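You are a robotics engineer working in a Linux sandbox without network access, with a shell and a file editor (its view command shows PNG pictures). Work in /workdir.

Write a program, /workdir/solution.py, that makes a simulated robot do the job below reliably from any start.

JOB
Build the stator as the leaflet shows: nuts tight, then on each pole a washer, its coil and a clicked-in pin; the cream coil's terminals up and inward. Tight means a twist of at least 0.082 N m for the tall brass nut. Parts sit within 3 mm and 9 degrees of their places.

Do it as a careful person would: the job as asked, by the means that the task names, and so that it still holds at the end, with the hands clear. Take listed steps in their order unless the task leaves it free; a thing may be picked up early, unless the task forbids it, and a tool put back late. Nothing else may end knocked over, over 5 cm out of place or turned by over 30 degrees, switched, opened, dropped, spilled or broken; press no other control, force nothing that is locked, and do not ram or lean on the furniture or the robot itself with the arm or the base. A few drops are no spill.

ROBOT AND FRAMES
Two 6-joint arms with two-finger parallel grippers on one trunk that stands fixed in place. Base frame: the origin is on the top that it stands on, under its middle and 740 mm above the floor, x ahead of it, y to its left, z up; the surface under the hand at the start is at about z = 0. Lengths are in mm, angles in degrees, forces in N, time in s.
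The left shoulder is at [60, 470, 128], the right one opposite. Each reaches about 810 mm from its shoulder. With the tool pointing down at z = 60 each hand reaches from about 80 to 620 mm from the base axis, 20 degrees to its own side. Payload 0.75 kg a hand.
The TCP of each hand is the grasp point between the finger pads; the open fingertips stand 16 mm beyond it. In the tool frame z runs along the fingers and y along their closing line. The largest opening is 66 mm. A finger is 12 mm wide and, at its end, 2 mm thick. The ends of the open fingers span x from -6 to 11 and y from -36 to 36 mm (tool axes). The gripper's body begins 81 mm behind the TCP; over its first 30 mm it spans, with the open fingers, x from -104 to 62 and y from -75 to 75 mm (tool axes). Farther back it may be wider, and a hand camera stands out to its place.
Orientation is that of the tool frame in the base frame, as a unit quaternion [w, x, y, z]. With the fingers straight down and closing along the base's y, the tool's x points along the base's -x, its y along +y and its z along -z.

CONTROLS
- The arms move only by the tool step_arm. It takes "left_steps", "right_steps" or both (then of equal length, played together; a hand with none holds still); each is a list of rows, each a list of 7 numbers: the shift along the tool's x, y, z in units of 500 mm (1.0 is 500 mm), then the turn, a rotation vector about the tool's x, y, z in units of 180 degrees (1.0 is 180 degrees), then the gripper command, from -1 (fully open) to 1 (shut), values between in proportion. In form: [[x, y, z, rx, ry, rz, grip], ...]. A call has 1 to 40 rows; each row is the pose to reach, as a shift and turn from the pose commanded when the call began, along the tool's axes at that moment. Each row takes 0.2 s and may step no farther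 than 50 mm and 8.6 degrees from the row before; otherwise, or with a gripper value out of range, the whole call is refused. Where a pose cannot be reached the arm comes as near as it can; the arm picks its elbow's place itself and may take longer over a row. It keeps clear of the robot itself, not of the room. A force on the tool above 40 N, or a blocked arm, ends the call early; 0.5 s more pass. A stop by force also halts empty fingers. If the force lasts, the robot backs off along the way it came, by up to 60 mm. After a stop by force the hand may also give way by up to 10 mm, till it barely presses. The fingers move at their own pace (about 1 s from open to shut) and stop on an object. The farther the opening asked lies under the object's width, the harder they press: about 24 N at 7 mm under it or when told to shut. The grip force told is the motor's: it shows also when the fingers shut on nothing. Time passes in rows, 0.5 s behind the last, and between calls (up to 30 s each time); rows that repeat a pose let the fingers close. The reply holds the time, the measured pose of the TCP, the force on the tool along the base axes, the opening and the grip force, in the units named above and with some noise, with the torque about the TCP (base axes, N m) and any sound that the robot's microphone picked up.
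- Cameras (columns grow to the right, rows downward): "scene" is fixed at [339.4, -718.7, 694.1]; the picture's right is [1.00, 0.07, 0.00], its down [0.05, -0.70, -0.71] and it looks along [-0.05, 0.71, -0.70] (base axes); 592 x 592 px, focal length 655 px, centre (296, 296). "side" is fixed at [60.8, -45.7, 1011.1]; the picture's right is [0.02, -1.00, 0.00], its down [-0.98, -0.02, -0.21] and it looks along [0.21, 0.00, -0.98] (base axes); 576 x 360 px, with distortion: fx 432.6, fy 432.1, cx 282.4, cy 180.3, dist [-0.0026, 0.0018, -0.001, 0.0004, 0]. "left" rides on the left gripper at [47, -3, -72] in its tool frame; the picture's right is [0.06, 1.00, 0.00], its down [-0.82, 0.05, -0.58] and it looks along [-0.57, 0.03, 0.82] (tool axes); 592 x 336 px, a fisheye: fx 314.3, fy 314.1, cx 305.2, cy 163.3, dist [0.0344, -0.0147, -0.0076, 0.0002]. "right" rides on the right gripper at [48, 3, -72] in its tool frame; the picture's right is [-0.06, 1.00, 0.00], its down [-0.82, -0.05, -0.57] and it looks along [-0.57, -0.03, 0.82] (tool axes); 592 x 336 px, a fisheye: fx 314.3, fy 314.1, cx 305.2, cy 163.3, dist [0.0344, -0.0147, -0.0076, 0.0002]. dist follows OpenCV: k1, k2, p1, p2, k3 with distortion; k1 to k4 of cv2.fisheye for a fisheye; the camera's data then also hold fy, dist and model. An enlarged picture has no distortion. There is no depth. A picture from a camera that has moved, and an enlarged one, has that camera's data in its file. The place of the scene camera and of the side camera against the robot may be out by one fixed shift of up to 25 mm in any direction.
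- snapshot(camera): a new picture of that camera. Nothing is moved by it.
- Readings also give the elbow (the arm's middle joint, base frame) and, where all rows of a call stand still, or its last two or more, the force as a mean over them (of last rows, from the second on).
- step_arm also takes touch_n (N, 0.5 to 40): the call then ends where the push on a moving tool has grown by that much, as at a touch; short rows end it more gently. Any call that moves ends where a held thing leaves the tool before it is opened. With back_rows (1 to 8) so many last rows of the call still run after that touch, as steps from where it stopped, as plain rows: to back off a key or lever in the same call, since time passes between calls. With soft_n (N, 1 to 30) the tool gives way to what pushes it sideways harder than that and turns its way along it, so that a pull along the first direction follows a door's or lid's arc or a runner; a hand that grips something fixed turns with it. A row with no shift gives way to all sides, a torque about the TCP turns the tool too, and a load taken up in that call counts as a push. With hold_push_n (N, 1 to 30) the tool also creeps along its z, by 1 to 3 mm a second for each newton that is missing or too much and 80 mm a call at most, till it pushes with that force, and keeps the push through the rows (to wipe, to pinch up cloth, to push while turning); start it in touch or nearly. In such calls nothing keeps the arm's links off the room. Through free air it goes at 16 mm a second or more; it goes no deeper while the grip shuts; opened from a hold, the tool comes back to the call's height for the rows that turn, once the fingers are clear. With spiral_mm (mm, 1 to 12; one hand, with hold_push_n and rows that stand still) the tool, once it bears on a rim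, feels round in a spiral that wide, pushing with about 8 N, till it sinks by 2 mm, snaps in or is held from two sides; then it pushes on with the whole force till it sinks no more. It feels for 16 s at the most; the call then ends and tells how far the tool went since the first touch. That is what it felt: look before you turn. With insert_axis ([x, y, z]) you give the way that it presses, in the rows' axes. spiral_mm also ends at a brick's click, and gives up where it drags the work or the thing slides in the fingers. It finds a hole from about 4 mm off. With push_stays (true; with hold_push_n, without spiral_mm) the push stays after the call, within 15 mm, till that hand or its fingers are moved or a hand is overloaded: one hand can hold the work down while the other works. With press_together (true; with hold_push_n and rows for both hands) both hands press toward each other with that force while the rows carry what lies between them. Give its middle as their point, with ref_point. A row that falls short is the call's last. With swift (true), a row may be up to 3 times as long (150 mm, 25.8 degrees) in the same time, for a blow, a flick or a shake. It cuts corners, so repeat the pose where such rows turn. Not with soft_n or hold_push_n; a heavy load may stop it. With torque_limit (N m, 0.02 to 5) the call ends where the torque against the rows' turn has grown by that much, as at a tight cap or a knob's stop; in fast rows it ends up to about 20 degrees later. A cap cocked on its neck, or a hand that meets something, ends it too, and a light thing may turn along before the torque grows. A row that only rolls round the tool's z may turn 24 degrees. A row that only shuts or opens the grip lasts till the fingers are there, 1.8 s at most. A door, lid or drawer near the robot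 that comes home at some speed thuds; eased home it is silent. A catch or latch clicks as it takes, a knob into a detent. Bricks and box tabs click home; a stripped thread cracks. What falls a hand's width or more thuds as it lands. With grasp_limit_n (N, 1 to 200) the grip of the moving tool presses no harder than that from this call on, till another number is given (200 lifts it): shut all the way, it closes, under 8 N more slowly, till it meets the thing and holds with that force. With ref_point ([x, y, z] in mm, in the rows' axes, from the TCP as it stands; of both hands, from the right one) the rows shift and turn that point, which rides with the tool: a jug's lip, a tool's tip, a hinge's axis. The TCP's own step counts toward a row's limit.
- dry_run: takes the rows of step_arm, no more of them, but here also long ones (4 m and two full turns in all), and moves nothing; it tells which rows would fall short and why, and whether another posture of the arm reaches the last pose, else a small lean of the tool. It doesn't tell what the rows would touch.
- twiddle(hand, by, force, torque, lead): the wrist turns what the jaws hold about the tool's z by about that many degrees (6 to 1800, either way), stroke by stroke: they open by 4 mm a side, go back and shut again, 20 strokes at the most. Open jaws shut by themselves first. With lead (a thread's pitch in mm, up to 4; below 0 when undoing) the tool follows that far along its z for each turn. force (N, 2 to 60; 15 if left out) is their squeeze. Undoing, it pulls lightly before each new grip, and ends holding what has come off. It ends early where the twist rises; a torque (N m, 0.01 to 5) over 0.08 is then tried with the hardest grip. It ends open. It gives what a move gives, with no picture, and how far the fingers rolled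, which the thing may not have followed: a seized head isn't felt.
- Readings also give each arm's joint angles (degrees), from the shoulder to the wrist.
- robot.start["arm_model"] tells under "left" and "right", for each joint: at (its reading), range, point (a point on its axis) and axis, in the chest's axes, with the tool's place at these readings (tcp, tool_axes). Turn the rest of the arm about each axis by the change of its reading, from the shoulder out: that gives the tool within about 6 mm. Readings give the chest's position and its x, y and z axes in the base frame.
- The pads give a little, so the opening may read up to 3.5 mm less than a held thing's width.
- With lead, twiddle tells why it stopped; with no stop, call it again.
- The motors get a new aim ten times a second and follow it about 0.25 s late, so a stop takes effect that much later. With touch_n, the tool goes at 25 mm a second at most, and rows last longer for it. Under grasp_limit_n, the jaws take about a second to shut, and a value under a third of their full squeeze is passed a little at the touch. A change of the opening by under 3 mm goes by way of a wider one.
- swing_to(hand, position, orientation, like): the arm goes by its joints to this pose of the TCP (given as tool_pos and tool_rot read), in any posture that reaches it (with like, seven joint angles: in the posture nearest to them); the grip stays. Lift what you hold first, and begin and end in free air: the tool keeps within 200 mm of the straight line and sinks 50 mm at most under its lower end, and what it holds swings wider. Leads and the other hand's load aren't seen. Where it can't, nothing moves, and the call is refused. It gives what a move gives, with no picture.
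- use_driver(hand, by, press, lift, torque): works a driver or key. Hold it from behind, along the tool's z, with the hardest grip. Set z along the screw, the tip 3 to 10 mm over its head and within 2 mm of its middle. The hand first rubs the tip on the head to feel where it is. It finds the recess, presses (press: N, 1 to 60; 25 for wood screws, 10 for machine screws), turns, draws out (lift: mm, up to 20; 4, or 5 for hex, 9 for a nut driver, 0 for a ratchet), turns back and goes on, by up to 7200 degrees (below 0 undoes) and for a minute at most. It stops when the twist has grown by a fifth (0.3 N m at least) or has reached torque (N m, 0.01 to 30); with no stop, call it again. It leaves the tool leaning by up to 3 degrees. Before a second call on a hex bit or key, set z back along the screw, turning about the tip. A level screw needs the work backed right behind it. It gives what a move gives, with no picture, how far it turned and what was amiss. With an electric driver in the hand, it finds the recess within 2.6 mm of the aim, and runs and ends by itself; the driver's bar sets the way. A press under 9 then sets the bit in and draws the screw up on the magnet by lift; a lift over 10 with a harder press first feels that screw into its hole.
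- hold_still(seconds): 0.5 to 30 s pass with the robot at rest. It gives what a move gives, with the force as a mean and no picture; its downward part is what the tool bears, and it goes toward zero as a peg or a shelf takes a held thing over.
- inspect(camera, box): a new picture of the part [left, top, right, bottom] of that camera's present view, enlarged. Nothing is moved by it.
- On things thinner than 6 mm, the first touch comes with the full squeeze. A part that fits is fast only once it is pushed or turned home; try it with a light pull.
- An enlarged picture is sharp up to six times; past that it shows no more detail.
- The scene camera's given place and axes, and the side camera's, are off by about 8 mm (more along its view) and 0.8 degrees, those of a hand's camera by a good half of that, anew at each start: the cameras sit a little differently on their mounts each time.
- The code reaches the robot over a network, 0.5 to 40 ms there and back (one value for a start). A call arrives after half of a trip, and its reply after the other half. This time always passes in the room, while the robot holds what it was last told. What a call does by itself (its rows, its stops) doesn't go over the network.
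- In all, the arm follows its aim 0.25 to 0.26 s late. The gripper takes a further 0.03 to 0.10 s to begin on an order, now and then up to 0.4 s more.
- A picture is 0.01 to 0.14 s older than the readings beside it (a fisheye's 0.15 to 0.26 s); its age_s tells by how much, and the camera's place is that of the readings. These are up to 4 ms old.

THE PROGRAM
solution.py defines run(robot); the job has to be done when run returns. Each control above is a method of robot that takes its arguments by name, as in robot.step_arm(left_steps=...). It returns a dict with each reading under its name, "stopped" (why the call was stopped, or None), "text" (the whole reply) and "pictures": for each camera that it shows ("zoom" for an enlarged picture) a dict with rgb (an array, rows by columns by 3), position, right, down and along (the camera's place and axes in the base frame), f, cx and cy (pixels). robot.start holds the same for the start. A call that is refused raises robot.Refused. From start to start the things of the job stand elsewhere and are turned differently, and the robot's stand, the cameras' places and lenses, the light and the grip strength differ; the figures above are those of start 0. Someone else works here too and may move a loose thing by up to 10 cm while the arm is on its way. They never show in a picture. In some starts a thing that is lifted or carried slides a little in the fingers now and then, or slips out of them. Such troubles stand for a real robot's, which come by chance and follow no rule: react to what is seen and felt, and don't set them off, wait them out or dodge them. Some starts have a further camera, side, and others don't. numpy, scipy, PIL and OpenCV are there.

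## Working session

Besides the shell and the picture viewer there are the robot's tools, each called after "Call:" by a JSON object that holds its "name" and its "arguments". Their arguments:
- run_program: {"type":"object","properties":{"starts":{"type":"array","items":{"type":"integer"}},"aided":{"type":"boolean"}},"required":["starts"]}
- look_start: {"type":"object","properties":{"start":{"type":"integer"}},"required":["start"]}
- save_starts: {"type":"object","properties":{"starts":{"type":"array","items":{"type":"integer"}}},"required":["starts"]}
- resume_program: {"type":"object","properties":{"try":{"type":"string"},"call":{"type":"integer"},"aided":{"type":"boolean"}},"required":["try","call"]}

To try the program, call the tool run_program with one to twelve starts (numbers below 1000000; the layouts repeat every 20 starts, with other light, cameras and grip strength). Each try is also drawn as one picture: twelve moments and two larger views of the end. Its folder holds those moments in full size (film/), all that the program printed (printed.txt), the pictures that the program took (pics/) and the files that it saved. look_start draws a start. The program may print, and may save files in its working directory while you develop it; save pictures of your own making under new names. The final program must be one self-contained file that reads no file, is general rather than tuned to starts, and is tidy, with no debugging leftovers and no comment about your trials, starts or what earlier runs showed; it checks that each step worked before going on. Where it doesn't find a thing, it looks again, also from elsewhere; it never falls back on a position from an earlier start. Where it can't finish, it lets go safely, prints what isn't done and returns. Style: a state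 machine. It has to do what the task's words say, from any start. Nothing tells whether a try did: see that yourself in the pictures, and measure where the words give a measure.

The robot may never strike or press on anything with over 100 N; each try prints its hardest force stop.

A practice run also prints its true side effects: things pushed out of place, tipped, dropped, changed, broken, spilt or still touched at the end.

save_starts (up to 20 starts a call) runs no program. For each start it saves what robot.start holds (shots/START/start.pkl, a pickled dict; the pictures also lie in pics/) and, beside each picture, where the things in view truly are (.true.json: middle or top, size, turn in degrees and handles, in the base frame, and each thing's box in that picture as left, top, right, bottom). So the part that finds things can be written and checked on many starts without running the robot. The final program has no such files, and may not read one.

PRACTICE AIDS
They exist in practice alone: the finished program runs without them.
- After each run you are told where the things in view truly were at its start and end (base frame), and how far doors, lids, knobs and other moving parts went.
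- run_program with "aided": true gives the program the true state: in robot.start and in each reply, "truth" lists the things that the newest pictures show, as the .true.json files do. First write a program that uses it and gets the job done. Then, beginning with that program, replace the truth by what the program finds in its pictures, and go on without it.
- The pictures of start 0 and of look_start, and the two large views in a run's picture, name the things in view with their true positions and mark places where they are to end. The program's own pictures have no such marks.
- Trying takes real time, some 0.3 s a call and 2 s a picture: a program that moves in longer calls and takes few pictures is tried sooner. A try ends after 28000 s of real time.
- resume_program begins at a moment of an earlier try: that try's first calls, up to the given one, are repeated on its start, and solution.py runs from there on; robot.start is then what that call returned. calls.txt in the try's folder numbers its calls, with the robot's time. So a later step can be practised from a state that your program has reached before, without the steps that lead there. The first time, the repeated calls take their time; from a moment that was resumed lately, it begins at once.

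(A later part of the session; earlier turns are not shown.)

```bash
cd /workdir; cat src/j_bench.py src/h_sight.py
```

```text
# ---------------------------------------------------------------------------------------------
# The bench: what is known to stand on it, and how things are found in pictures.
# ---------------------------------------------------------------------------------------------

LEAFLET_HALF, LEAFLET_LEAN, RACK_Z = 215.0, 25.0, 13.0
WOOD = ((24, 38), (0.3, 1), (0.35, 9))
SURE = 0.5  # share of a shape's edges that must be seen for it to count as found


def leaning(foot, half):
    """A board that leans away from the robot on this foot line."""
    return Block(foot @ turn(y=LEAFLET_LEAN) @ shift(50, 0, 170), (50, half, 170))


def resting(pose, about=None, shifts=(1.5, 1.5, 0.8), turns=(1.5, 1.5, 4)):
    """The doubt about a pose that lies level: in the room's axes, about its origin or another point."""
    return spread(shifts, turns, inv(pose) @ shift(*(pose[:3, 3] if about is None else about)))


def within(tones, tint):
    return np.all([(tones[..., k] >= low) & (tones[..., k] <= high) for k, (low, high) in enumerate(tint)], 0)


def chart(views, layer, xs, ys, z):
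    """A map at the height z of some layer of the pictures, each cell from the one that sees it most steeply."""
    cells = np.stack(np.broadcast_arrays(xs[:, None], ys, z), -1).astype(float)
    best, out = np.zeros(cells.shape[:2]), np.zeros(cells.shape[:2], np.float32)
    for view in views:
        pixels = view.pixels(cells)
        steep = view.shows(pixels, 15) * unit(view.pose[:3, 3] - cells)[..., 2]
        values = layer(view, lambda image: cv2.remap(np.float32(image), np.float32(pixels), None, cv2.INTER_LINEAR))
        out, best = np.where(steep > best, values, out), np.maximum(steep, best)
    return out


def blobs(view, kind, mask):
    """The patches in a mask that are about a kind's size: how well each is seen, and its ray in the room."""
    scale = view.f[0] / view.pose[2, 3]
    if kind is not WASHER:
        mask = cv2.morphologyEx(mask, cv2.MORPH_OPEN, np.ones((int(2 * scale) + 1,) * 2, np.uint8))
    mask = cv2.morphologyEx(mask, cv2.MORPH_CLOSE, np.ones((int(3 * scale) + 1,) * 2, np.uint8))
    _, _, boxes, middles = cv2.connectedComponentsWithStats(mask)
    for box, middle in zip(boxes[1:], middles[1:]):
        ray = view.pose[:3, :3] @ view.rays(middle)
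        area = box[4] / (ray[2] * scale * kind.size) ** 2
        whole = view.shows(middle + lattice((-1, 1), (-1, 1)) * kind.size * scale * 0.5).mean()
        if 0.05 < area < 5 and whole > 0.5:
            yield -ray[2] * whole * min(area, 0.5) ** 0.3, ray


def agreement(view, kind, pose, mask):
    """Up to 1, as a mask is set within the part's outline and clear round it."""
    inside = np.zeros_like(mask)
    cv2.fillConvexPoly(inside, cv2.convexHull(np.int32(view.pixels(carry(pose, kind.shape.samples[::3, :3])))), 1)
    around = cv2.dilate(inside, np.ones((int(5 * view.f[0] / view.pose[2, 3]) * 2 + 1,) * 2, np.uint8)) > inside
    contrast = mask[inside > 0].sum() / (inside.sum() + 1) - 1.5 * mask[around].sum() / (around.sum() + 1)
    return np.clip(0.3 + contrast / (0.2 if kind is WASHER else 0.4), 0, 1)


class Bench:
    def __init__(self, arms):
        self.arms, self.parts, self.racks, self.false_finds, self.hints = arms, [], [], [], {}
        self.fixture, self.core, self.clutter = None, None, 75.0
        self.leaflet, self.boards = None, [leaning(shift(400), 900)]

    def seat_pose(self, seat):
        return (self.core.pose if seat.on_core else self.fixture) @ seat.place

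    def furniture(self):
        fixture = [] if self.fixture is None else [block.moved(self.fixture) for block in FIXTURE_BLOCKS]
        return TRUNK + self.boards + self.racks + fixture

    def blocks(self, skip=None):
        return self.furniture() + [block for part in self.parts if part is not skip for block in part.blocks()]

    def blockers(self, point, skip=None, reach=65.0):
        """The shapes that may hide something near a point."""
        shapes = [(part.kind.shape, part.pose) for part in self.parts
                  if part is not skip and norm(part.pose[:3, 3] - point) < part.kind.size + reach]
        for rack in self.racks:
            if rack.distance(point) < 10:
                slab = Shape(1)
                slab.solid(oblong(*rack.half[:2]), -rack.half[2], rack.half[2])
                shapes.append((slab, rack.pose))
        return shapes + [(FIXTURE, self.fixture)] * int(norm(self.fixture[:3, 3] - point) < 140)

    def grounds(self, point):
        """Heights of the level tops on which a thing at this place may lie."""
        tops = self.racks + [block.moved(self.fixture) for block in FIXTURE_BLOCKS[:3]]
        tops += self.core.blocks() if self.core else []
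        sure, maybe = 0.0, []
        for block in tops:
            top, off = block.pose[2, 3] + block.half[2], block.distance(np.r_[point[:2], block.pose[2, 3]])
            sure = max(sure, top) if off < -2 else sure
            maybe += [top] * int(off < 4)
        return [top for top in [0.0] + maybe if top >= sure]

    def find_leaflet(self, views):
        """Its foot is the long line behind the fixture at which the picture gets lighter."""
        def rise(view, lookup):
            light = cv2.blur(lookup(np.log(view.rgb.mean(2) + 8)), (3, 3))
            return np.pad(np.clip(light[6:] - light[:-6], -0.2, 0.2), ((3, 3), (0, 0)))

        xs, ys = self.fixture[0, 3] + np.arange(66, 300, 2.0), self.fixture[1, 3] + np.arange(-400, 400, 2.0)
        rises, best = chart(views, rise, xs, ys, 3.0), 0.08
        for yaw in np.arange(-10, 10.5):
            rows = np.arange(len(xs))[:, None] - np.tan(yaw * RAD) * (np.arange(len(ys)) - len(ys) / 2)
            lines = cv2.blur(rises[np.clip(np.round(rows).astype(int), 0, len(xs) - 1), np.arange(len(ys))],
                             (int(LEAFLET_HALF - 5), 3), borderType=cv2.BORDER_CONSTANT)
            row, column = np.unravel_index(lines.argmax(), lines.shape)
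            if lines.max() > best:
                best, self.leaflet = lines.max(), shift(xs[0] + 2 * rows[row, column], ys[column]) @ turn(z=yaw)
        if self.leaflet is not None:
            beyond = [leaning(shift(470, self.fixture[1, 3] + side * 730), 300) for side in (1, -1)]
            self.boards = [leaning(self.leaflet, LEAFLET_HALF), leaning(shift(680), 900), *beyond]

    def blind_spot(self, views):
        """The middle of the largest stretch of open bench that none of these pictures shows well, or None."""
        cells = lattice(np.arange(40, 600, 8), self.fixture[1, 3] + np.arange(-350, 351, 8), [10])
        blocks = self.furniture() + [post(110, 0, 30, *arm.links.shoulder[:2]) for arm in self.arms]
        blind = np.min([block.distance(cells) for block in blocks], 0) > 0
        if self.leaflet is not None:
            blind &= carry(inv(self.leaflet), cells)[:, 0] < 20
        for view in views:
            blind &= ~view.shows(view.pixels(cells), 25) | (unit(view.pose[:3, 3] - cells)[:, 2] < 0.7)
        cells = cells[blind]
        return cells[(norm(cells - cells[:, None]) < 70).sum(1).argmax()] if len(cells) else None

    def find_racks(self, views):
        xs, ys = np.arange(0, 640, 2.0), self.fixture[1, 3] + np.arange(-420, 380, 2.0)
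        wood = chart(views, lambda view, lookup: lookup(within(self.tones(view), WOOD)), xs, ys, RACK_Z) > 0.5
        wood = cv2.morphologyEx(np.uint8(wood), cv2.MORPH_CLOSE, np.ones((6, 6), np.uint8))
        wood = cv2.morphologyEx(wood, cv2.MORPH_OPEN, cv2.getStructuringElement(cv2.MORPH_ELLIPSE, (11, 11)))
        for contour in cv2.findContours(wood, cv2.RETR_EXTERNAL, cv2.CHAIN_APPROX_SIMPLE)[0]:
            (column, row), (wide, long), angle = cv2.minAreaRect(contour)
            if max(wide, long) > 40:
                pose = shift(xs[0] + 2 * row, ys[0] + 2 * column, RACK_Z / 2) @ turn(z=-angle)
                self.racks.append(Block(pose, (long + 1, wide + 1, RACK_Z / 2)))

    def tones(self, view):
        """Hue, saturation and brightness against the table's own colour; brightness is -1 off the bench."""
        if view.tones is None:
            eye = view.pose[:3, 3]
            rays = view.rays(np.stack(np.meshgrid(*(np.arange(1, n, 3) for n in view.size)), -1)) @ view.pose[:3, :3].T
            points = eye + rays * (eye[2] / np.maximum(-rays[..., 2:], 0.05))
            bench = (np.abs(points[..., :2] - [320, self.fixture[1, 3]]) < [340, 480]).all(-1)
            for block in [post(110, -1, 1, *arm.links.shoulder[:2]) for arm in self.arms] + TRUNK[:1]:
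                bench &= block.distance(points) > 0.1
            if self.leaflet is not None:
                back = inv(self.leaflet @ turn(y=LEAFLET_LEAN))
                start, ends = carry(back, eye), carry(back, points)
                hits = start + (ends - start) * (start[0] / np.minimum(start[0] - ends[..., :1], -1e-6))
                bench &= (ends[..., 0] < 0) | (np.abs(hits[..., 1]) > LEAFLET_HALF)
            bench = view.free & (cv2.resize(np.uint8(bench), view.size.tolist()) > 0)
            image = cv2.GaussianBlur(view.rgb, (0, 0), 1).astype(np.float32)
            view.tones = cv2.cvtColor(image / np.float32(np.median(image[bench | ~bench.any()], 0) + 1), cv2.COLOR_RGB2HSV)
            view.tones[..., 0] = wrap(view.tones[..., 0])
            view.tones[~bench, 2] = -1
        return view.tones

    def tinted(self, view, kind):
        """Where a picture has a kind's tint and no known part accounts for it."""
        tones, scale = self.tones(view).copy(), view.f[0] / view.pose[2, 3]
        if kind is PICKUP:
            around = cv2.medianBlur(np.uint8(np.clip(np.abs(tones[..., 2]) * 100, 20, 255)), int(25 * scale) * 2 + 1)
            tones[..., 2] *= 100 / around
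        mask = np.uint8(within(tones, kind.tint))
        for part in self.parts:
            for block in part.blocks() if part.kind is not CORE else ():
                corners = carry(inv(view.pose), Block(block.pose, block.half + 1.5).corners())
                if corners[:, 2].min() > 20:
                    cv2.fillConvexPoly(mask, cv2.convexHull(np.int32(view.project(corners))), 0)
        return mask

    def recognise(self, view, kind, guesses, reach, skip=None):
        """The best fit of a kind near guesses that all lie level in the same way, told from its lookalikes."""
        blockers = self.blockers(guesses[0][:3, 3], skip)
        fit = locate(view, kind.shape, guesses, resting(guesses[0]), reach, blockers)
        if fit.quality > SURE - 0.15:
            others = [locate(view, kind.shape, [fit.pose @ twin], spread(0.7, 1), 0, blockers) for twin in kind.lookalikes]
            fit = max([fit] + others, key=lambda fit: fit.quality)
        return fit

    def propped(self, view, fit, skip=None):
        """A fit of the core, bettered if it rests with one side on something."""
        if fit.quality < SURE + 0.2:
            guesses = [fit.pose @ turn(z=way) @ shift(-55) @ turn(y=-tilt) @ shift(55) @ turn(z=-way)
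                       for way in range(0, 360, 36) for tilt in (8, 16)]
            blockers = self.blockers(fit.pose[:3, 3], skip)
            near = locate(view, CORE.shape, guesses, spread(4, 4), 16, blockers, tries=5)
            others = [locate(view, CORE.shape, [near.pose @ twin], spread(0.7, 1), 0, blockers) for twin in CORE.lookalikes]
            fit = max([fit, near] + others, key=lambda fit: fit.quality)
        return fit

    def mistaken(self, view, kind, fit, skip=None):
        """Whether a rival kind suits the place of a doubtful fit better."""
        if kind not in RIVALS or not SURE - 0.1 < fit.quality < 0.85:
            return False
        ray = unit(carry(fit.pose, kind.middle) - view.pose[:3, 3])
        return self.identify(view, RIVALS[kind], ray, 5, skip).quality > fit.quality

    def identify(self, view, kind, ray, reach, skip=None):
        """The best fit of a kind that rests somewhere along a ray; unusual rests count for less."""
        eye, best = view.pose[:3, 3], Fit(EYE)
        for k, rest in enumerate(kind.rests):
            for top in (0.0, BASE_Z, RACK_Z, PLATE_Z, BOSS_Z, CORE_Z):
                point = eye + ray * (top + carry(rest, kind.middle)[2] - eye[2]) / ray[2]
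                in_slot = kind is WASHER and k == 0
                if top == 0 if in_slot else np.abs(np.array(self.grounds(point)) - top).min() < 2:
                    guesses = [shift(*(point - carry(pose, kind.middle))) @ pose for pose in kind.stances(rest, 15)]
                    fit = self.recognise(view, kind, guesses, reach, skip)
                    fit.quality *= 0.9 ** min(k, 2) * min(1.0, fit.share + 0.15)
                    best = fit if fit.quality > best.quality else best
            if best.quality > 0.8:
                break
        return best

    def sweep_for_core(self, view, close):
        view = view.around(view.size / 2, view.size)
        pixels = lattice(*[np.linspace(0.17, 0.83, 4) * size for size in view.size])
        rays = view.rays(pixels) @ view.pose[:3, :3].T
        points = view.pose[:3, 3] + rays * ((6 - view.pose[2, 3]) / np.minimum(rays[:, 2:], -0.3))
        guesses = [shift(*point) @ turn(z=yaw) for point in points for yaw in np.arange(0, 72, 9)]
        fit = self.recognise(view, CORE, guesses, 60)
        return self.propped(view, fit) if close else fit

    def sightings(self, kind, views, most):
        """Fits of a kind wherever these pictures suggest one, each with its picture."""
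        if kind is CORE:
            fits = [self.sweep_for_core(view, len(views) == 1) for view in views]
            return [(fit, view) for fit, view in zip(fits, views) if fit.share > 0.6]
        masks = {view: self.tinted(view, kind) for view in views}
        patches = [(worth, ray, view) for view in views for worth, ray in blobs(view, kind, masks[view])]
        sightings, sure = [], np.zeros((0, 3))
        for _, ray, view in sorted(patches, key=lambda patch: -patch[0])[:most]:
            if (norm(np.cross(sure - view.pose[:3, 3], ray)) > 0.7 * kind.size).all():
                pixel, scale = view.pixels(view.pose[:3, 3] + ray), view.f[0] / (view.pose[2, 3] - CORE_Z)
                near = view.around(pixel, scale * (1.6 * kind.size + 12))
                fit = self.identify(near, kind, ray, 0.45 * kind.size + 2)
                if self.mistaken(near, kind, fit):
                    continue
                sightings.append((fit, view))
                if fit.quality * agreement(view, kind, fit.pose, masks[view]) > SURE + 0.22:
                    sure = np.vstack([sure, carry(fit.pose, kind.middle)])
        return sightings

    def is_new(self, kind, pose):
        point = carry(pose, kind.middle)
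        taken = clearance(point[None, None], [block for part in self.parts for block in part.blocks()])[0] < 3
        return not taken and sum(other is kind and norm(point - at) < 8 for other, at in self.false_finds) < 2

    def discover(self, kind, views, wanted):
        """Adds up to so many parts of a kind that these pictures show and that were not known.
        The best sighting that is too doubtful is kept as a hint."""
        sightings, found = self.sightings(kind, views, 10 * wanted + 16), []
        self.hints.pop(kind, None)
        while len(found) < wanted:
            sightings = [(fit, view) for fit, view in sightings if fit.quality > 0.2 and self.is_new(kind, fit.pose)]
            if not sightings:
                break
            masks = {view: kind.tint and self.tinted(view, kind) for view in {view for _, view in sightings}}
            worth = [fit.quality * (agreement(view, kind, fit.pose, masks[view]) if kind.tint else 1)
                     for fit, view in sightings]
            pose = sightings[np.argmax(worth)][0].pose
            if max(worth) <= SURE:
                self.hints[kind] = pose[:3, 3]
                break
            found.append(Part(kind, pose))
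            found[-1].q=max(worth)
            self.add(found[-1])
        return found

    def add(self, part):
        """A washer that stands on edge near the table tells of a rack round its foot."""
        self.parts.append(part)
        foot = np.r_[part.pose[:2, 3], RACK_Z / 2]
        if part.kind is WASHER and abs(part.pose[2, 2]) > 0.9 and all(rack.distance(foot) > 0 for rack in self.racks):
            self.racks.append(Block(shift(*foot) @ turn(z=heading(part.pose[:, 0])), (17, 22, RACK_Z / 2)))

    def examine(self, view, part):
        """Where a close picture shows a loose part that was last seen about there, or None."""
        kind, middle = part.kind, carry(part.pose, part.kind.middle)
        guesses = [shift(*middle) @ turn(z=yaw) @ shift(*-middle) @ part.pose for yaw in (0, -12, 12, -24, 24)]
        fit = self.recognise(view, kind, guesses, 9, part)
        if fit.quality < SURE + 0.2:
            other = self.identify(view, kind, unit(middle - view.pose[:3, 3]), 14, part)
            fit = other if other.quality > fit.quality else fit
        fit = self.propped(view, fit, part) if kind is CORE else fit
        if fit.quality > SURE and fit.share > 0.4 and not self.mistaken(view, kind, fit, part):
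            return kind.nearest_twin(fit.pose, part.pose)
        return None


# ---------------------------------------------------------------------------------------------
# Locating shapes, and learning from the fixture how the joints and cameras are off.
# ---------------------------------------------------------------------------------------------

def locate(view, shape, guesses, cov, reach=0.0, blockers=(), tries=3):
    """The best fit near any of these poses in the room; reach: how far sideways it may lie, in mm."""
    back = inv(view.pose)
    blockers = [(other, back @ place) for other, place in blockers]
    starts = [(back @ guess, 0) for guess in guesses]
    if reach:
        starts = sorted((slide(view, shape, pose, reach, blockers) for pose, _ in starts), key=lambda s: -s[1])[:tries]
    best = Fit(starts[0][0])
    for pose, _ in starts:
        fit = refine(view, shape, search(view, shape, pose, cov, blockers), cov, blockers, prior=pose)
        best = fit if fit.quality > best.quality else best
    best.pose = view.pose @ best.pose
    return best


class Calibration:
    """For each arm six joint offsets and its camera's move on the mount; then the fixture's x, y and yaw."""

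    def __init__(self, arms):
        self.arms, self.sightings, self.prior = arms, [], np.zeros(27)
        self.width = np.r_[np.tile([1.2, 0.6, 0.6, 3.5, 2.5, 3.5, 5, 5, 5, 0.5, 0.5, 0.5], 2), 80, 80, 6]
        self.values, self.cov = self.prior.copy(), np.diag(self.width ** 2)

    def guess(self, x, y):
        self.prior[24:26] = self.values[24:26] = x, y

    def fixture(self, values=None):
        x, y, yaw = (self.values if values is None else values)[24:]
        return shift(x, y) @ turn(z=yaw)

    def expected(self, values, arm, q):
        """The fixture as the camera should see it at these readings."""
        own = values[12 * self.arms.index(arm):][:12]
        return inv(arm.links.tool(q + own[:6]) @ arm.told_mount @ nudge(own[6:])) @ self.fixture(values)

    def slope(self, arm, q):
        pose, slope = self.expected(self.values, arm, q), np.zeros((6, 27))
        for k in [*range(12 * self.arms.index(arm), 12 * self.arms.index(arm) + 12), 24, 25, 26]:
            slope[:, k] = gap(pose, self.expected(self.values + 1e-3 * np.eye(27)[k], arm, q)) / 1e-3
        return slope

    def doubt(self, arm, q):
        slope = self.slope(arm, q)
        return slope @ self.cov @ slope.T + spread(0.3, 0.2)

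    def add(self, arm, view, fit):
        noise = np.linalg.inv(fit.info + 1e-4 * np.eye(6)) + spread(0.25, 0.18)
        self.sightings.append((arm, view.q, inv(view.pose) @ fit.pose, np.linalg.inv(noise)))
        for k in range(4):
            normal, pull = np.diag(self.width ** -2.0), (self.prior - self.values) / self.width ** 2
            for seer, q, pose, weight in self.sightings:
                miss, slope = gap(self.expected(self.values, seer, q), pose), self.slope(seer, q)
                weight = weight / (1 + miss @ weight @ miss / 30 * (k > 1))
                normal, pull = normal + slope.T @ weight @ slope, pull + slope.T @ weight @ miss
            self.cov = np.linalg.inv(normal)
            self.values = self.values + self.cov @ pull
        for seer, own in zip(self.arms, self.values[:24].reshape(2, 12)):
            seer.offset, seer.mount = own[:6], seer.told_mount @ nudge(own[6:])

    def sight(self, arm, view):
        """Looks for the fixture in a picture and learns from it; tells whether it was found."""
        fixture, doubt = self.fixture(), self.doubt(arm, view.q)
        loose = np.sqrt(np.diag(doubt))
        reach = 3 * loose[:3].max()
        if reach > 7.5:
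            places = (-80, 0, 80) if reach > 55 else [0]
            yaws = np.arange(-2, 3) * 0.7 * loose[5] if loose[5] > 2 else [0]
            guesses = [shift(x, y) @ fixture @ turn(z=yaw) for x, y, yaw in lattice(places, places, yaws)]
            cov = spread(3, (loose[3], loose[4], 2)) + spread((0, 0, min(reach / 3, 10)), 0, inv(fixture) @ view.pose)
            fit = locate(view, FIXTURE, guesses, cov, min(reach, 50), tries=5)
        else:
            fit = locate(view, FIXTURE, [fixture], 3 * doubt + spread(0.5, 0.3))
        found = fit.quality > 0.6 and fit.count > 250
        if found:
            self.add(arm, view, fit)
        return found
```

```bash
cd /workdir; cat src/a_geom.py src/d_link.py src/f_arm.py
```

```text
import copy
import enum
import itertools

import cv2
import numpy as np
from scipy.optimize import linear_sum_assignment
from scipy.spatial.transform import Rotation

cv2.setNumThreads(1)

# ---------------------------------------------------------------------------------------------
# Frames: 4 x 4 matrices in mm. Small moves are 6-vectors: shift in mm, then turn in degrees.
# ---------------------------------------------------------------------------------------------

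RAD = np.pi / 180
EYE = np.eye(4)
UP = np.array([0.0, 0.0, 1.0])


def frame(rot=None, pos=(0, 0, 0)):
    out = np.eye(4)
    if rot is not None:
        out[:3, :3] = rot
    out[:3, 3] = pos
    return out


def shift(x=0.0, y=0.0, z=0.0):
    return frame(None, (x, y, z))


def turn(x=0.0, y=0.0, z=0.0):
    return frame(cv2.Rodrigues(np.array([x, y, z], float) * RAD)[0])


def nudge(d):
    return shift(*d[:3]) @ turn(*d[3:])


def inv(pose):
    return frame(pose[:3, :3].T, -pose[:3, :3].T @ pose[:3, 3])


def gap(a, b):
    """The small move d, in a's axes, with a @ nudge(d) == b."""
    d = inv(a) @ b
    return np.r_[d[:3, 3], Rotation.from_matrix(d[:3, :3]).as_rotvec() / RAD]


def carry(pose, points):
    return np.asarray(points, float) @ pose[:3, :3].T + pose[:3, 3]


def norm(v):
    return np.linalg.norm(v, axis=-1)


def unit(v):
    return v / np.maximum(norm(v), 1e-9)[..., None]


def heading(v):
    return np.arctan2(v[1], v[0]) / RAD


def wrap(angle, period=360.0):
    return (angle + period / 2) % period - period / 2


def spread(shifts, turns, about=EYE):
    """Covariance of a small move whose independent parts are given in the frame `about`."""
    rot, pos = about[:3, :3], about[:3, 3]
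    m = np.zeros((6, 6))
    m[:3, :3] = m[3:, 3:] = rot
    m[:3, 3:] = np.cross(pos, rot.T).T * RAD
    m = m * np.r_[np.broadcast_to(shifts, 3), np.broadcast_to(turns, 3)]
    return m @ m.T


# ---------------------------------------------------------------------------------------------
# An arm's links. Joint values are 6-vectors in degrees; all functions also take stacks of them.
# ---------------------------------------------------------------------------------------------

JOINTS = [0, 1, 3, 4, 5, 6]


def hinge(axis, angles):
    c, s = np.cos(angles * RAD), np.sin(angles * RAD)
    i, j = (axis + 1) % 3, (axis + 2) % 3
    out = np.zeros(np.shape(angles) + (3, 3))
    out[..., axis, axis] = 1
    out[..., i, i], out[..., i, j], out[..., j, i], out[..., j, j] = c, -s, s, c
    return out


class Links:
    """Waist, shoulder, elbow and a wrist whose three axes meet; the left arm mirrors the right."""

    def __init__(self, start, side):
        model = start["arm_model"][side]
        points = np.array(model["point"])[JOINTS]
        upper = points[2] - points[1]
        self.sign = np.sign(model["axis"][0][2])
        self.limits = np.array(model["range"])[JOINTS]
        self.shoulder = points[1] + start["chest position"]
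        self.upper, self.fore, self.hand = norm(upper), norm(points[4] - points[2]), norm(model["tcp"] - points[4])
        self.crook = wrap(np.arctan2(upper @ np.cross(model["axis"][1], UP), upper[2]) / RAD - model["at"][1])

    def chain(self, q):
        """The joints' axes and places, and the tool's pose."""
        q = np.moveaxis(np.asarray(q, float), -1, 0)
        waist = hinge(2, self.sign * q[0])
        fore = waist @ hinge(1, q[1] + q[2])
        bent = fore @ hinge(2, self.sign * q[3]) @ hinge(1, q[4])
        elbow = self.shoulder + self.upper * (waist @ hinge(1, q[1] + self.crook))[..., 2]
        wrist = elbow + self.fore * fore[..., 2]
        pose = np.zeros(q.shape[1:] + (4, 4))
        pose[..., :3, :3] = bent @ hinge(2, self.sign * q[5])
        pose[..., :3, 3] = wrist + self.hand * bent[..., 2]
        pose[..., 3, 3] = 1
        axes = [self.sign * waist[..., 2], waist[..., 1], waist[..., 1],
                self.sign * fore[..., 2], bent[..., 1], self.sign * bent[..., 2]]
        places = [self.shoulder + 0 * elbow] * 2 + [elbow] + [wrist] * 3
        return np.stack(axes, -2), np.stack(places, -2), pose

    def tool(self, q):
        return self.chain(q)[2]

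    def jacobian(self, q):
        """The tool's shift and turn, along the base's axes, for a degree of each joint."""
        axes, places, pose = self.chain(q)
        return np.vstack([np.cross(axes, pose[:3, 3] - places).T * RAD, axes.T])

    def solve(self, pose):
        """Joint values for a pose, elbow up, and by how many mm it lies within the arm's stretch."""
        reach = pose[..., :3, 3] - self.hand * pose[..., :3, 2] - self.shoulder
        waist, span = np.arctan2(reach[..., 1], reach[..., 0]) / RAD, norm(reach)
        bend = np.arccos(np.clip((span ** 2 - self.upper ** 2 - self.fore ** 2) / (2 * self.upper * self.fore), -1, 1))
        lift = np.arctan2(norm(reach[..., :2]), reach[..., 2])
        lift = (lift - np.arctan2(self.fore * np.sin(bend), self.upper + self.fore * np.cos(bend))) / RAD
        rest = hinge(1, -lift - bend / RAD) @ hinge(2, -waist) @ pose[..., :3, :3]
        q = [self.sign * waist, lift - self.crook, bend / RAD + self.crook,
             self.sign * np.arctan2(rest[..., 1, 2], rest[..., 0, 2]) / RAD,
             np.arccos(np.clip(rest[..., 2, 2], -1, 1)) / RAD,
             self.sign * np.arctan2(rest[..., 2, 1], -rest[..., 2, 0]) / RAD]
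        return np.stack(q, -1), self.upper + self.fore - span

    def slack(self, q):
        """Degrees from the nearest joint limit."""
        return np.minimum(q - self.limits[:, 0], self.limits[:, 1] - q).min(-1)

    def read(self, reply, side):
        """The joint readings, sharpened by the tool's pose, which is told more finely."""
        q = np.array(reply[side + "_joint angles"])[JOINTS]
        rot = Rotation.from_quat(np.roll(reply[side + "_tool_rot"], -1))
        pose = self.tool(q)
        miss = np.r_[reply[side + "_tool_pos"] - pose[:3, 3],
                     (rot * Rotation.from_matrix(pose[:3, :3].T)).as_rotvec() / RAD]
        weight = np.repeat([10.0, 20.0], 3)
        slope = self.jacobian(q) * weight[:, None]
        return q + np.linalg.solve(slope.T @ slope + np.eye(6) / 0.03 ** 2, slope.T @ (miss * weight))


# ---------------------------------------------------------------------------------------------
# One arm: moves that allow for its soft, sticky joints, and pictures from its hand.
# ---------------------------------------------------------------------------------------------

STIFFNESS = np.array([2.6, 4.6, 4.2, 1.55, 2.2, 0.15])  # N m for a degree
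DROOP = np.array([0, 0.18, 0.09, 0.5, 0.55, 0])  # degrees for a N m of the arm's own weight
FRICTION = np.array([0.15, 1.1, 0.45, 0.2, 0.22, 0.22])  # degrees that an order leads a moving joint
RIPPLE = np.array([0.09, 0.15, 0.25, 0.17, 0.2, 0.17])  # degrees by which that lead varies
HEAVY = np.array([0, 1, 1, 0, 0, 0])  # joints that creep on under a lead
STRENGTH = 11.4  # N m that the shoulder can be trusted to lift
JOINT_SETS = np.array(list(itertools.product((0, 1), repeat=6)), float)
ROW_UNITS = np.repeat([500.0, 180.0], 3)
FINGER_X, FINGER_Z, OPEN = 3.0, 15.0, 66.0
PAD = np.array([2.5, 0.0, 10.0])


class Stuck(Exception):
    """A step cannot go on as planned."""


def finger_corners(width, back=-60.0):
    """Corners of both fingers in the tool's frame, from their tips back to z = back."""
    tip = np.array([[-2, 0, FINGER_Z], [8, 0, FINGER_Z], [8, 1.6, FINGER_Z], [-2, 1.6, FINGER_Z]])
    slope = np.array([[-0.37, 0.1, -1], [0.2, 0.1, -1], [0.2, 0.44, -1], [-0.37, 0.44, -1]])
    corners = np.vstack([tip, tip + slope * (FINGER_Z - back)]) + [0, width / 2, 0]
    return corners, corners * [1, -1, 1]


class Arm:
    def __init__(self, robot, side):
        self.robot, self.side, self.links = robot, side, Links(robot.start, side)
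        self.clicks, self.tried = 0, []
        self.note(robot.start)
        self.lens = View(robot.start["pictures"][side])
        self.told_mount = inv(self.links.tool(self.q)) @ self.lens.pose
        self.offset, self.mount = np.zeros(6), self.told_mount
        self.order, self.in_step, self.opening = self.q.copy(), False, OPEN
        self.weight, self.balance, self.leads = 0.0, PAD, np.array([-FRICTION, FRICTION])

    def note(self, reply):
        self.q = self.links.read(reply, self.side)
        self.width = reply[self.side + "_grip_width"]
        self.force, self.moment = np.array(reply[self.side + "_force"]), np.array(reply[self.side + "_moment"])
        self.stopped = reply["stopped"] or ("out of reach" if "out of reach" in reply["text"] else None)
        self.clicks += any(sound in reply["text"].partition("heard:")[2][:60] for sound in ("snap", "click"))

    def confirm(self):
        if self.stopped:
            raise Stuck(f"the {self.side} arm was stopped: {self.stopped}")

    def twist(self, readings=3):
        """The torque against a turn about the tool's z, as the mean of some readings at rest."""
        total = 0.0
        for _ in range(readings):
            self.note(self.robot.hold_still(seconds=0.5))
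            total -= self.moment @ self.links.tool(self.q)[:3, 2]
        return total / readings

    def pose(self, q=None):
        return self.links.tool((self.q if q is None else q) + self.offset)

    def solve(self, pose):
        q, spare = self.links.solve(pose)
        return q - self.offset, spare

    def own_torques(self, q):
        """What the arm's own weight asks of each joint, in N m; the shoulder's is negative."""
        axes, places, pose = self.links.chain(q)
        masses = [(places[..., 1:3, :].mean(-2), 0.8, 2), (places[..., 2:4, :].mean(-2), 0.75, 3),
                  (pose[..., :3, :] @ (-12, 0, -125, 1), 0.95, 6)]
        return sum((axes * np.cross(at[..., None, :] - places, UP)).sum(-1) * (np.arange(6) < n) * kg * 9.81e-3
                   for at, kg, n in masses)

    def rest_order(self, q, force=(0, 0, 0)):
        """The order that holds the joints at q in the middle of their friction, pushing with a force."""
        axes, places, pose = self.links.chain(q)
        loads = [(PAD, force), (self.balance, UP * self.weight)]
        torques = sum(axes * np.cross(carry(pose, at) - places, load) for at, load in loads).sum(1) * 1e-3
        return q + self.own_torques(q) * DROOP + torques / STIFFNESS

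    def lead(self, way):
        """By how much the orders must lead joints that move this way (-1 to 1; 0 stays)."""
        return self.leads.mean(0) + way * np.diff(self.leads, axis=0)[0] / 2

    def learn_leads(self, way, took):
        for row, sign in zip(self.leads, (-1, 1)):
            row += 0.35 * (took - row) * (way == sign)
            row[:] = np.clip(row, sign * FRICTION - 2.5 * RIPPLE, sign * FRICTION + 2.5 * RIPPLE)

    def play(self, orders, **options):
        """Sends joint orders, one a row, with more rows put in where a step would be too long."""
        fine = [self.order]
        for order in orders:
            step = gap(self.links.tool(fine[-1]), self.links.tool(order))
            count = int(max(norm(step[:3]) / 46, norm(step[3:]) / 8)) + 1
            if np.array_equal(order[:5], fine[-1][:5]):
                count = int(abs(order[5] - fine[-1][5]) / 23.5) + 1
            fine += list(np.linspace(fine[-1], order, count + 1)[1:])
        poses = self.links.tool(np.array(fine))
        first = 0
        while first < len(fine) - 1:
            rows = []
            for pose in poses[first + 1:first + 41]:
                rows.append(np.r_[gap(poses[first], pose) / ROW_UNITS, 1 - self.opening / (OPEN / 2)].tolist())
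                if np.abs(rows[-1][:6]).max() > 0.9 or norm(rows[-1][3:6]) > 0.9:
                    break
            first += len(rows)
            self.note(self.robot.step_arm(**{self.side + "_steps": rows}, **options))
            self.order = fine[first]
            if self.stopped:
                self.lose_step()
                return False
        return True

    def lose_step(self):
        """After a move that the robot ended or made by itself, its standing order is only a guess."""
        self.order, self.in_step = self.rest_order(self.q), False

    def regain_step(self):
        """In free air: gives the robot an absolute order, on which later rows can build."""
        order = self.rest_order(self.q)
        pose = self.links.tool(order)
        self.note(self.robot.swing_to(
            hand=self.side, position=pose[:3, 3].tolist(), like=np.insert(order, 2, 0).tolist(),
            orientation=np.roll(Rotation.from_matrix(pose[:3, :3]).as_quat(), 1).tolist()))
        self.order, self.in_step = order, True

    def follow(self, path, rest=True, force=(0, 0, 0), **options):
        """Leads the joints along a path of readings, a row for each, and lets them come to rest."""
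        path = np.array(path)
        ways = np.tanh(np.diff(path, axis=0, prepend=[self.q]) / 0.03)
        orders = [self.rest_order(q, force) + self.lead(way) for q, way in zip(path, ways)]
        orders += [orders[-1]] * 2
        if rest:
            orders.append(self.rest_order(path[-1]) + self.lead(0.3 * ways[-1]))
        return self.play(orders, **options)

    def line(self, goal, pace=20.0, **options):
        """A straight move of the tool, by `pace` mm a row."""
        start = self.pose()
        step = gap(start, goal)
        count = int(max(norm(step[:3]) / pace, norm(step[3:]) / min(6, pace / 2))) + 1
        poses = np.array([start @ nudge(step * k / count) for k in range(1, count + 1)])
        return self.follow(self.solve(poses)[0], **options)

    def miss(self, goal, point, slack, axes):
        """How far a point of the tool is off its goal, in units of slack, and its slope by the joints."""
        pose = self.pose()
        slope = self.links.jacobian(self.q + self.offset)
        slope[:3] += np.cross(slope[3:].T, pose[:3, :3] @ point).T * RAD
        miss = np.r_[carry(goal, point) - carry(pose, point), pose[:3, :3] @ gap(pose, goal)[3:]]
        weigh = np.kron(np.eye(2), axes.T) / np.array(slack)[:, None]
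        return weigh @ miss, weigh @ slope

    def surest_step(self, miss, slope, caution=1.0):
        """The joint step that closes a miss with as little as may be of the joints' stick and slip."""
        slopes = slope * JOINT_SETS[1:, None]
        normal = slopes.transpose(0, 2, 1) @ slopes + 0.02 * np.eye(6)
        steps = np.linalg.solve(normal, (miss @ slopes)[..., None])[..., 0]
        cost = norm(steps @ slope.T - miss) ** 2 + caution * JOINT_SETS[1:] @ (RIPPLE ** 2 * (slope ** 2).sum(0) + 0.05)
        return steps[cost.argmin()]

    def inch(self, goal, point, slack, axes=np.eye(3), force=None, caution=1.0, rows=1):
        """A short move towards a goal by few joints: in free air, or pushing on with a force."""
        step = self.surest_step(*self.miss(goal, point, slack, axes), caution)
        way, push = np.sign(step), np.zeros(3) if force is None else force
        orders = [self.rest_order(self.q + step * k / rows, push) + self.lead(way) for k in range(1, rows + 1)]
        orders += orders[-1:]
        if force is not None:
            return self.play(orders)
        if self.play(orders + [orders[-1], orders[-1] - 0.7 * way * FRICTION * HEAVY]):
            self.learn_leads(way, orders[-1] - self.rest_order(self.q))
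        return not self.stopped

    def relax(self):
        """Takes the strain off the joints, so that they stay where they are."""
        self.play([self.rest_order(self.q) + self.lead(0)])

    def settle(self, goal, point=PAD, slack=(0.6, 0.6, 0.6, 1, 1, 1), axes=np.eye(3), rounds=12):
        """Inches on until the point lies within slack of its goal; the slack grows a little with each try."""
        for k in range(rounds):
            if np.abs(self.miss(goal, point, slack, axes)[0]).max() < 1 + 0.05 * k:
                return True
            if not self.inch(goal, point, slack, axes, caution=0.15):
                break
        return False

    def roll(self, angle, pace=23.0, **options):
        """Turns the tool about its own z by the last joint alone."""
        rolls = np.linspace(0, angle, int(abs(angle) / pace) + 2)[1:] * self.links.sign
        return self.play(self.order + rolls[:, None] * np.eye(6)[5], **options)

    def feel(self, way):
        """Lets a held part that bears on a rim feel for its hole, pressing along a direction of the room."""
        axis = self.links.tool(self.order)[:3, :3].T @ way
        self.play([self.order] * 3, hold_push_n=5, spiral_mm=3, insert_axis=axis.tolist())
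        self.lose_step()

    def fingers(self, opening, **options):
        self.opening = float(np.clip(opening, 0, OPEN))
        self.play([self.order] * 2, **options)

    def look(self, points, margin=0.0):
        """A picture from the hand, enlarged on these points of the room and so many mm round them."""
        pose = self.pose() @ self.mount
        points = carry(inv(pose), points)
        pixels = self.lens.project(np.vstack([points + [x, y, 0] for x, y in lattice(*[(-margin, margin)] * 2)]))
        side = int(np.clip(np.ptp(pixels, axis=0).max(), 56, self.lens.size.min()))
        corner = np.clip((pixels.min(0) + pixels.max(0) - side) / 2, 0, self.lens.size - side).astype(int)
        view = View(self.robot.inspect(camera=self.side, box=np.r_[corner, corner + side].tolist())["pictures"]["zoom"])
        view.pose, view.q = pose, self.q
        self.mask_fingers(view)
        return view

    def mask_fingers(self, view, margin=0.6):
        mask = np.zeros(view.rgb.shape[:2], np.uint8)
        for corners in finger_corners(self.width):
            rim = np.linspace(corners[:4], corners[4:], 25)
            rim = carry(inv(self.mount), np.linspace(rim, np.roll(rim, 1, 1), 4).reshape(-1, 3))
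            pixels = np.clip(view.project(rim[rim[:, 2] > 8]), -20000, 20000)
            cv2.fillConvexPoly(mask, cv2.convexHull(np.round(pixels).astype(np.int32)), 1)
        view.free = cv2.distanceTransform(1 - mask, cv2.DIST_L2, 3) > 1.5 + margin * view.f[0] / 90
```

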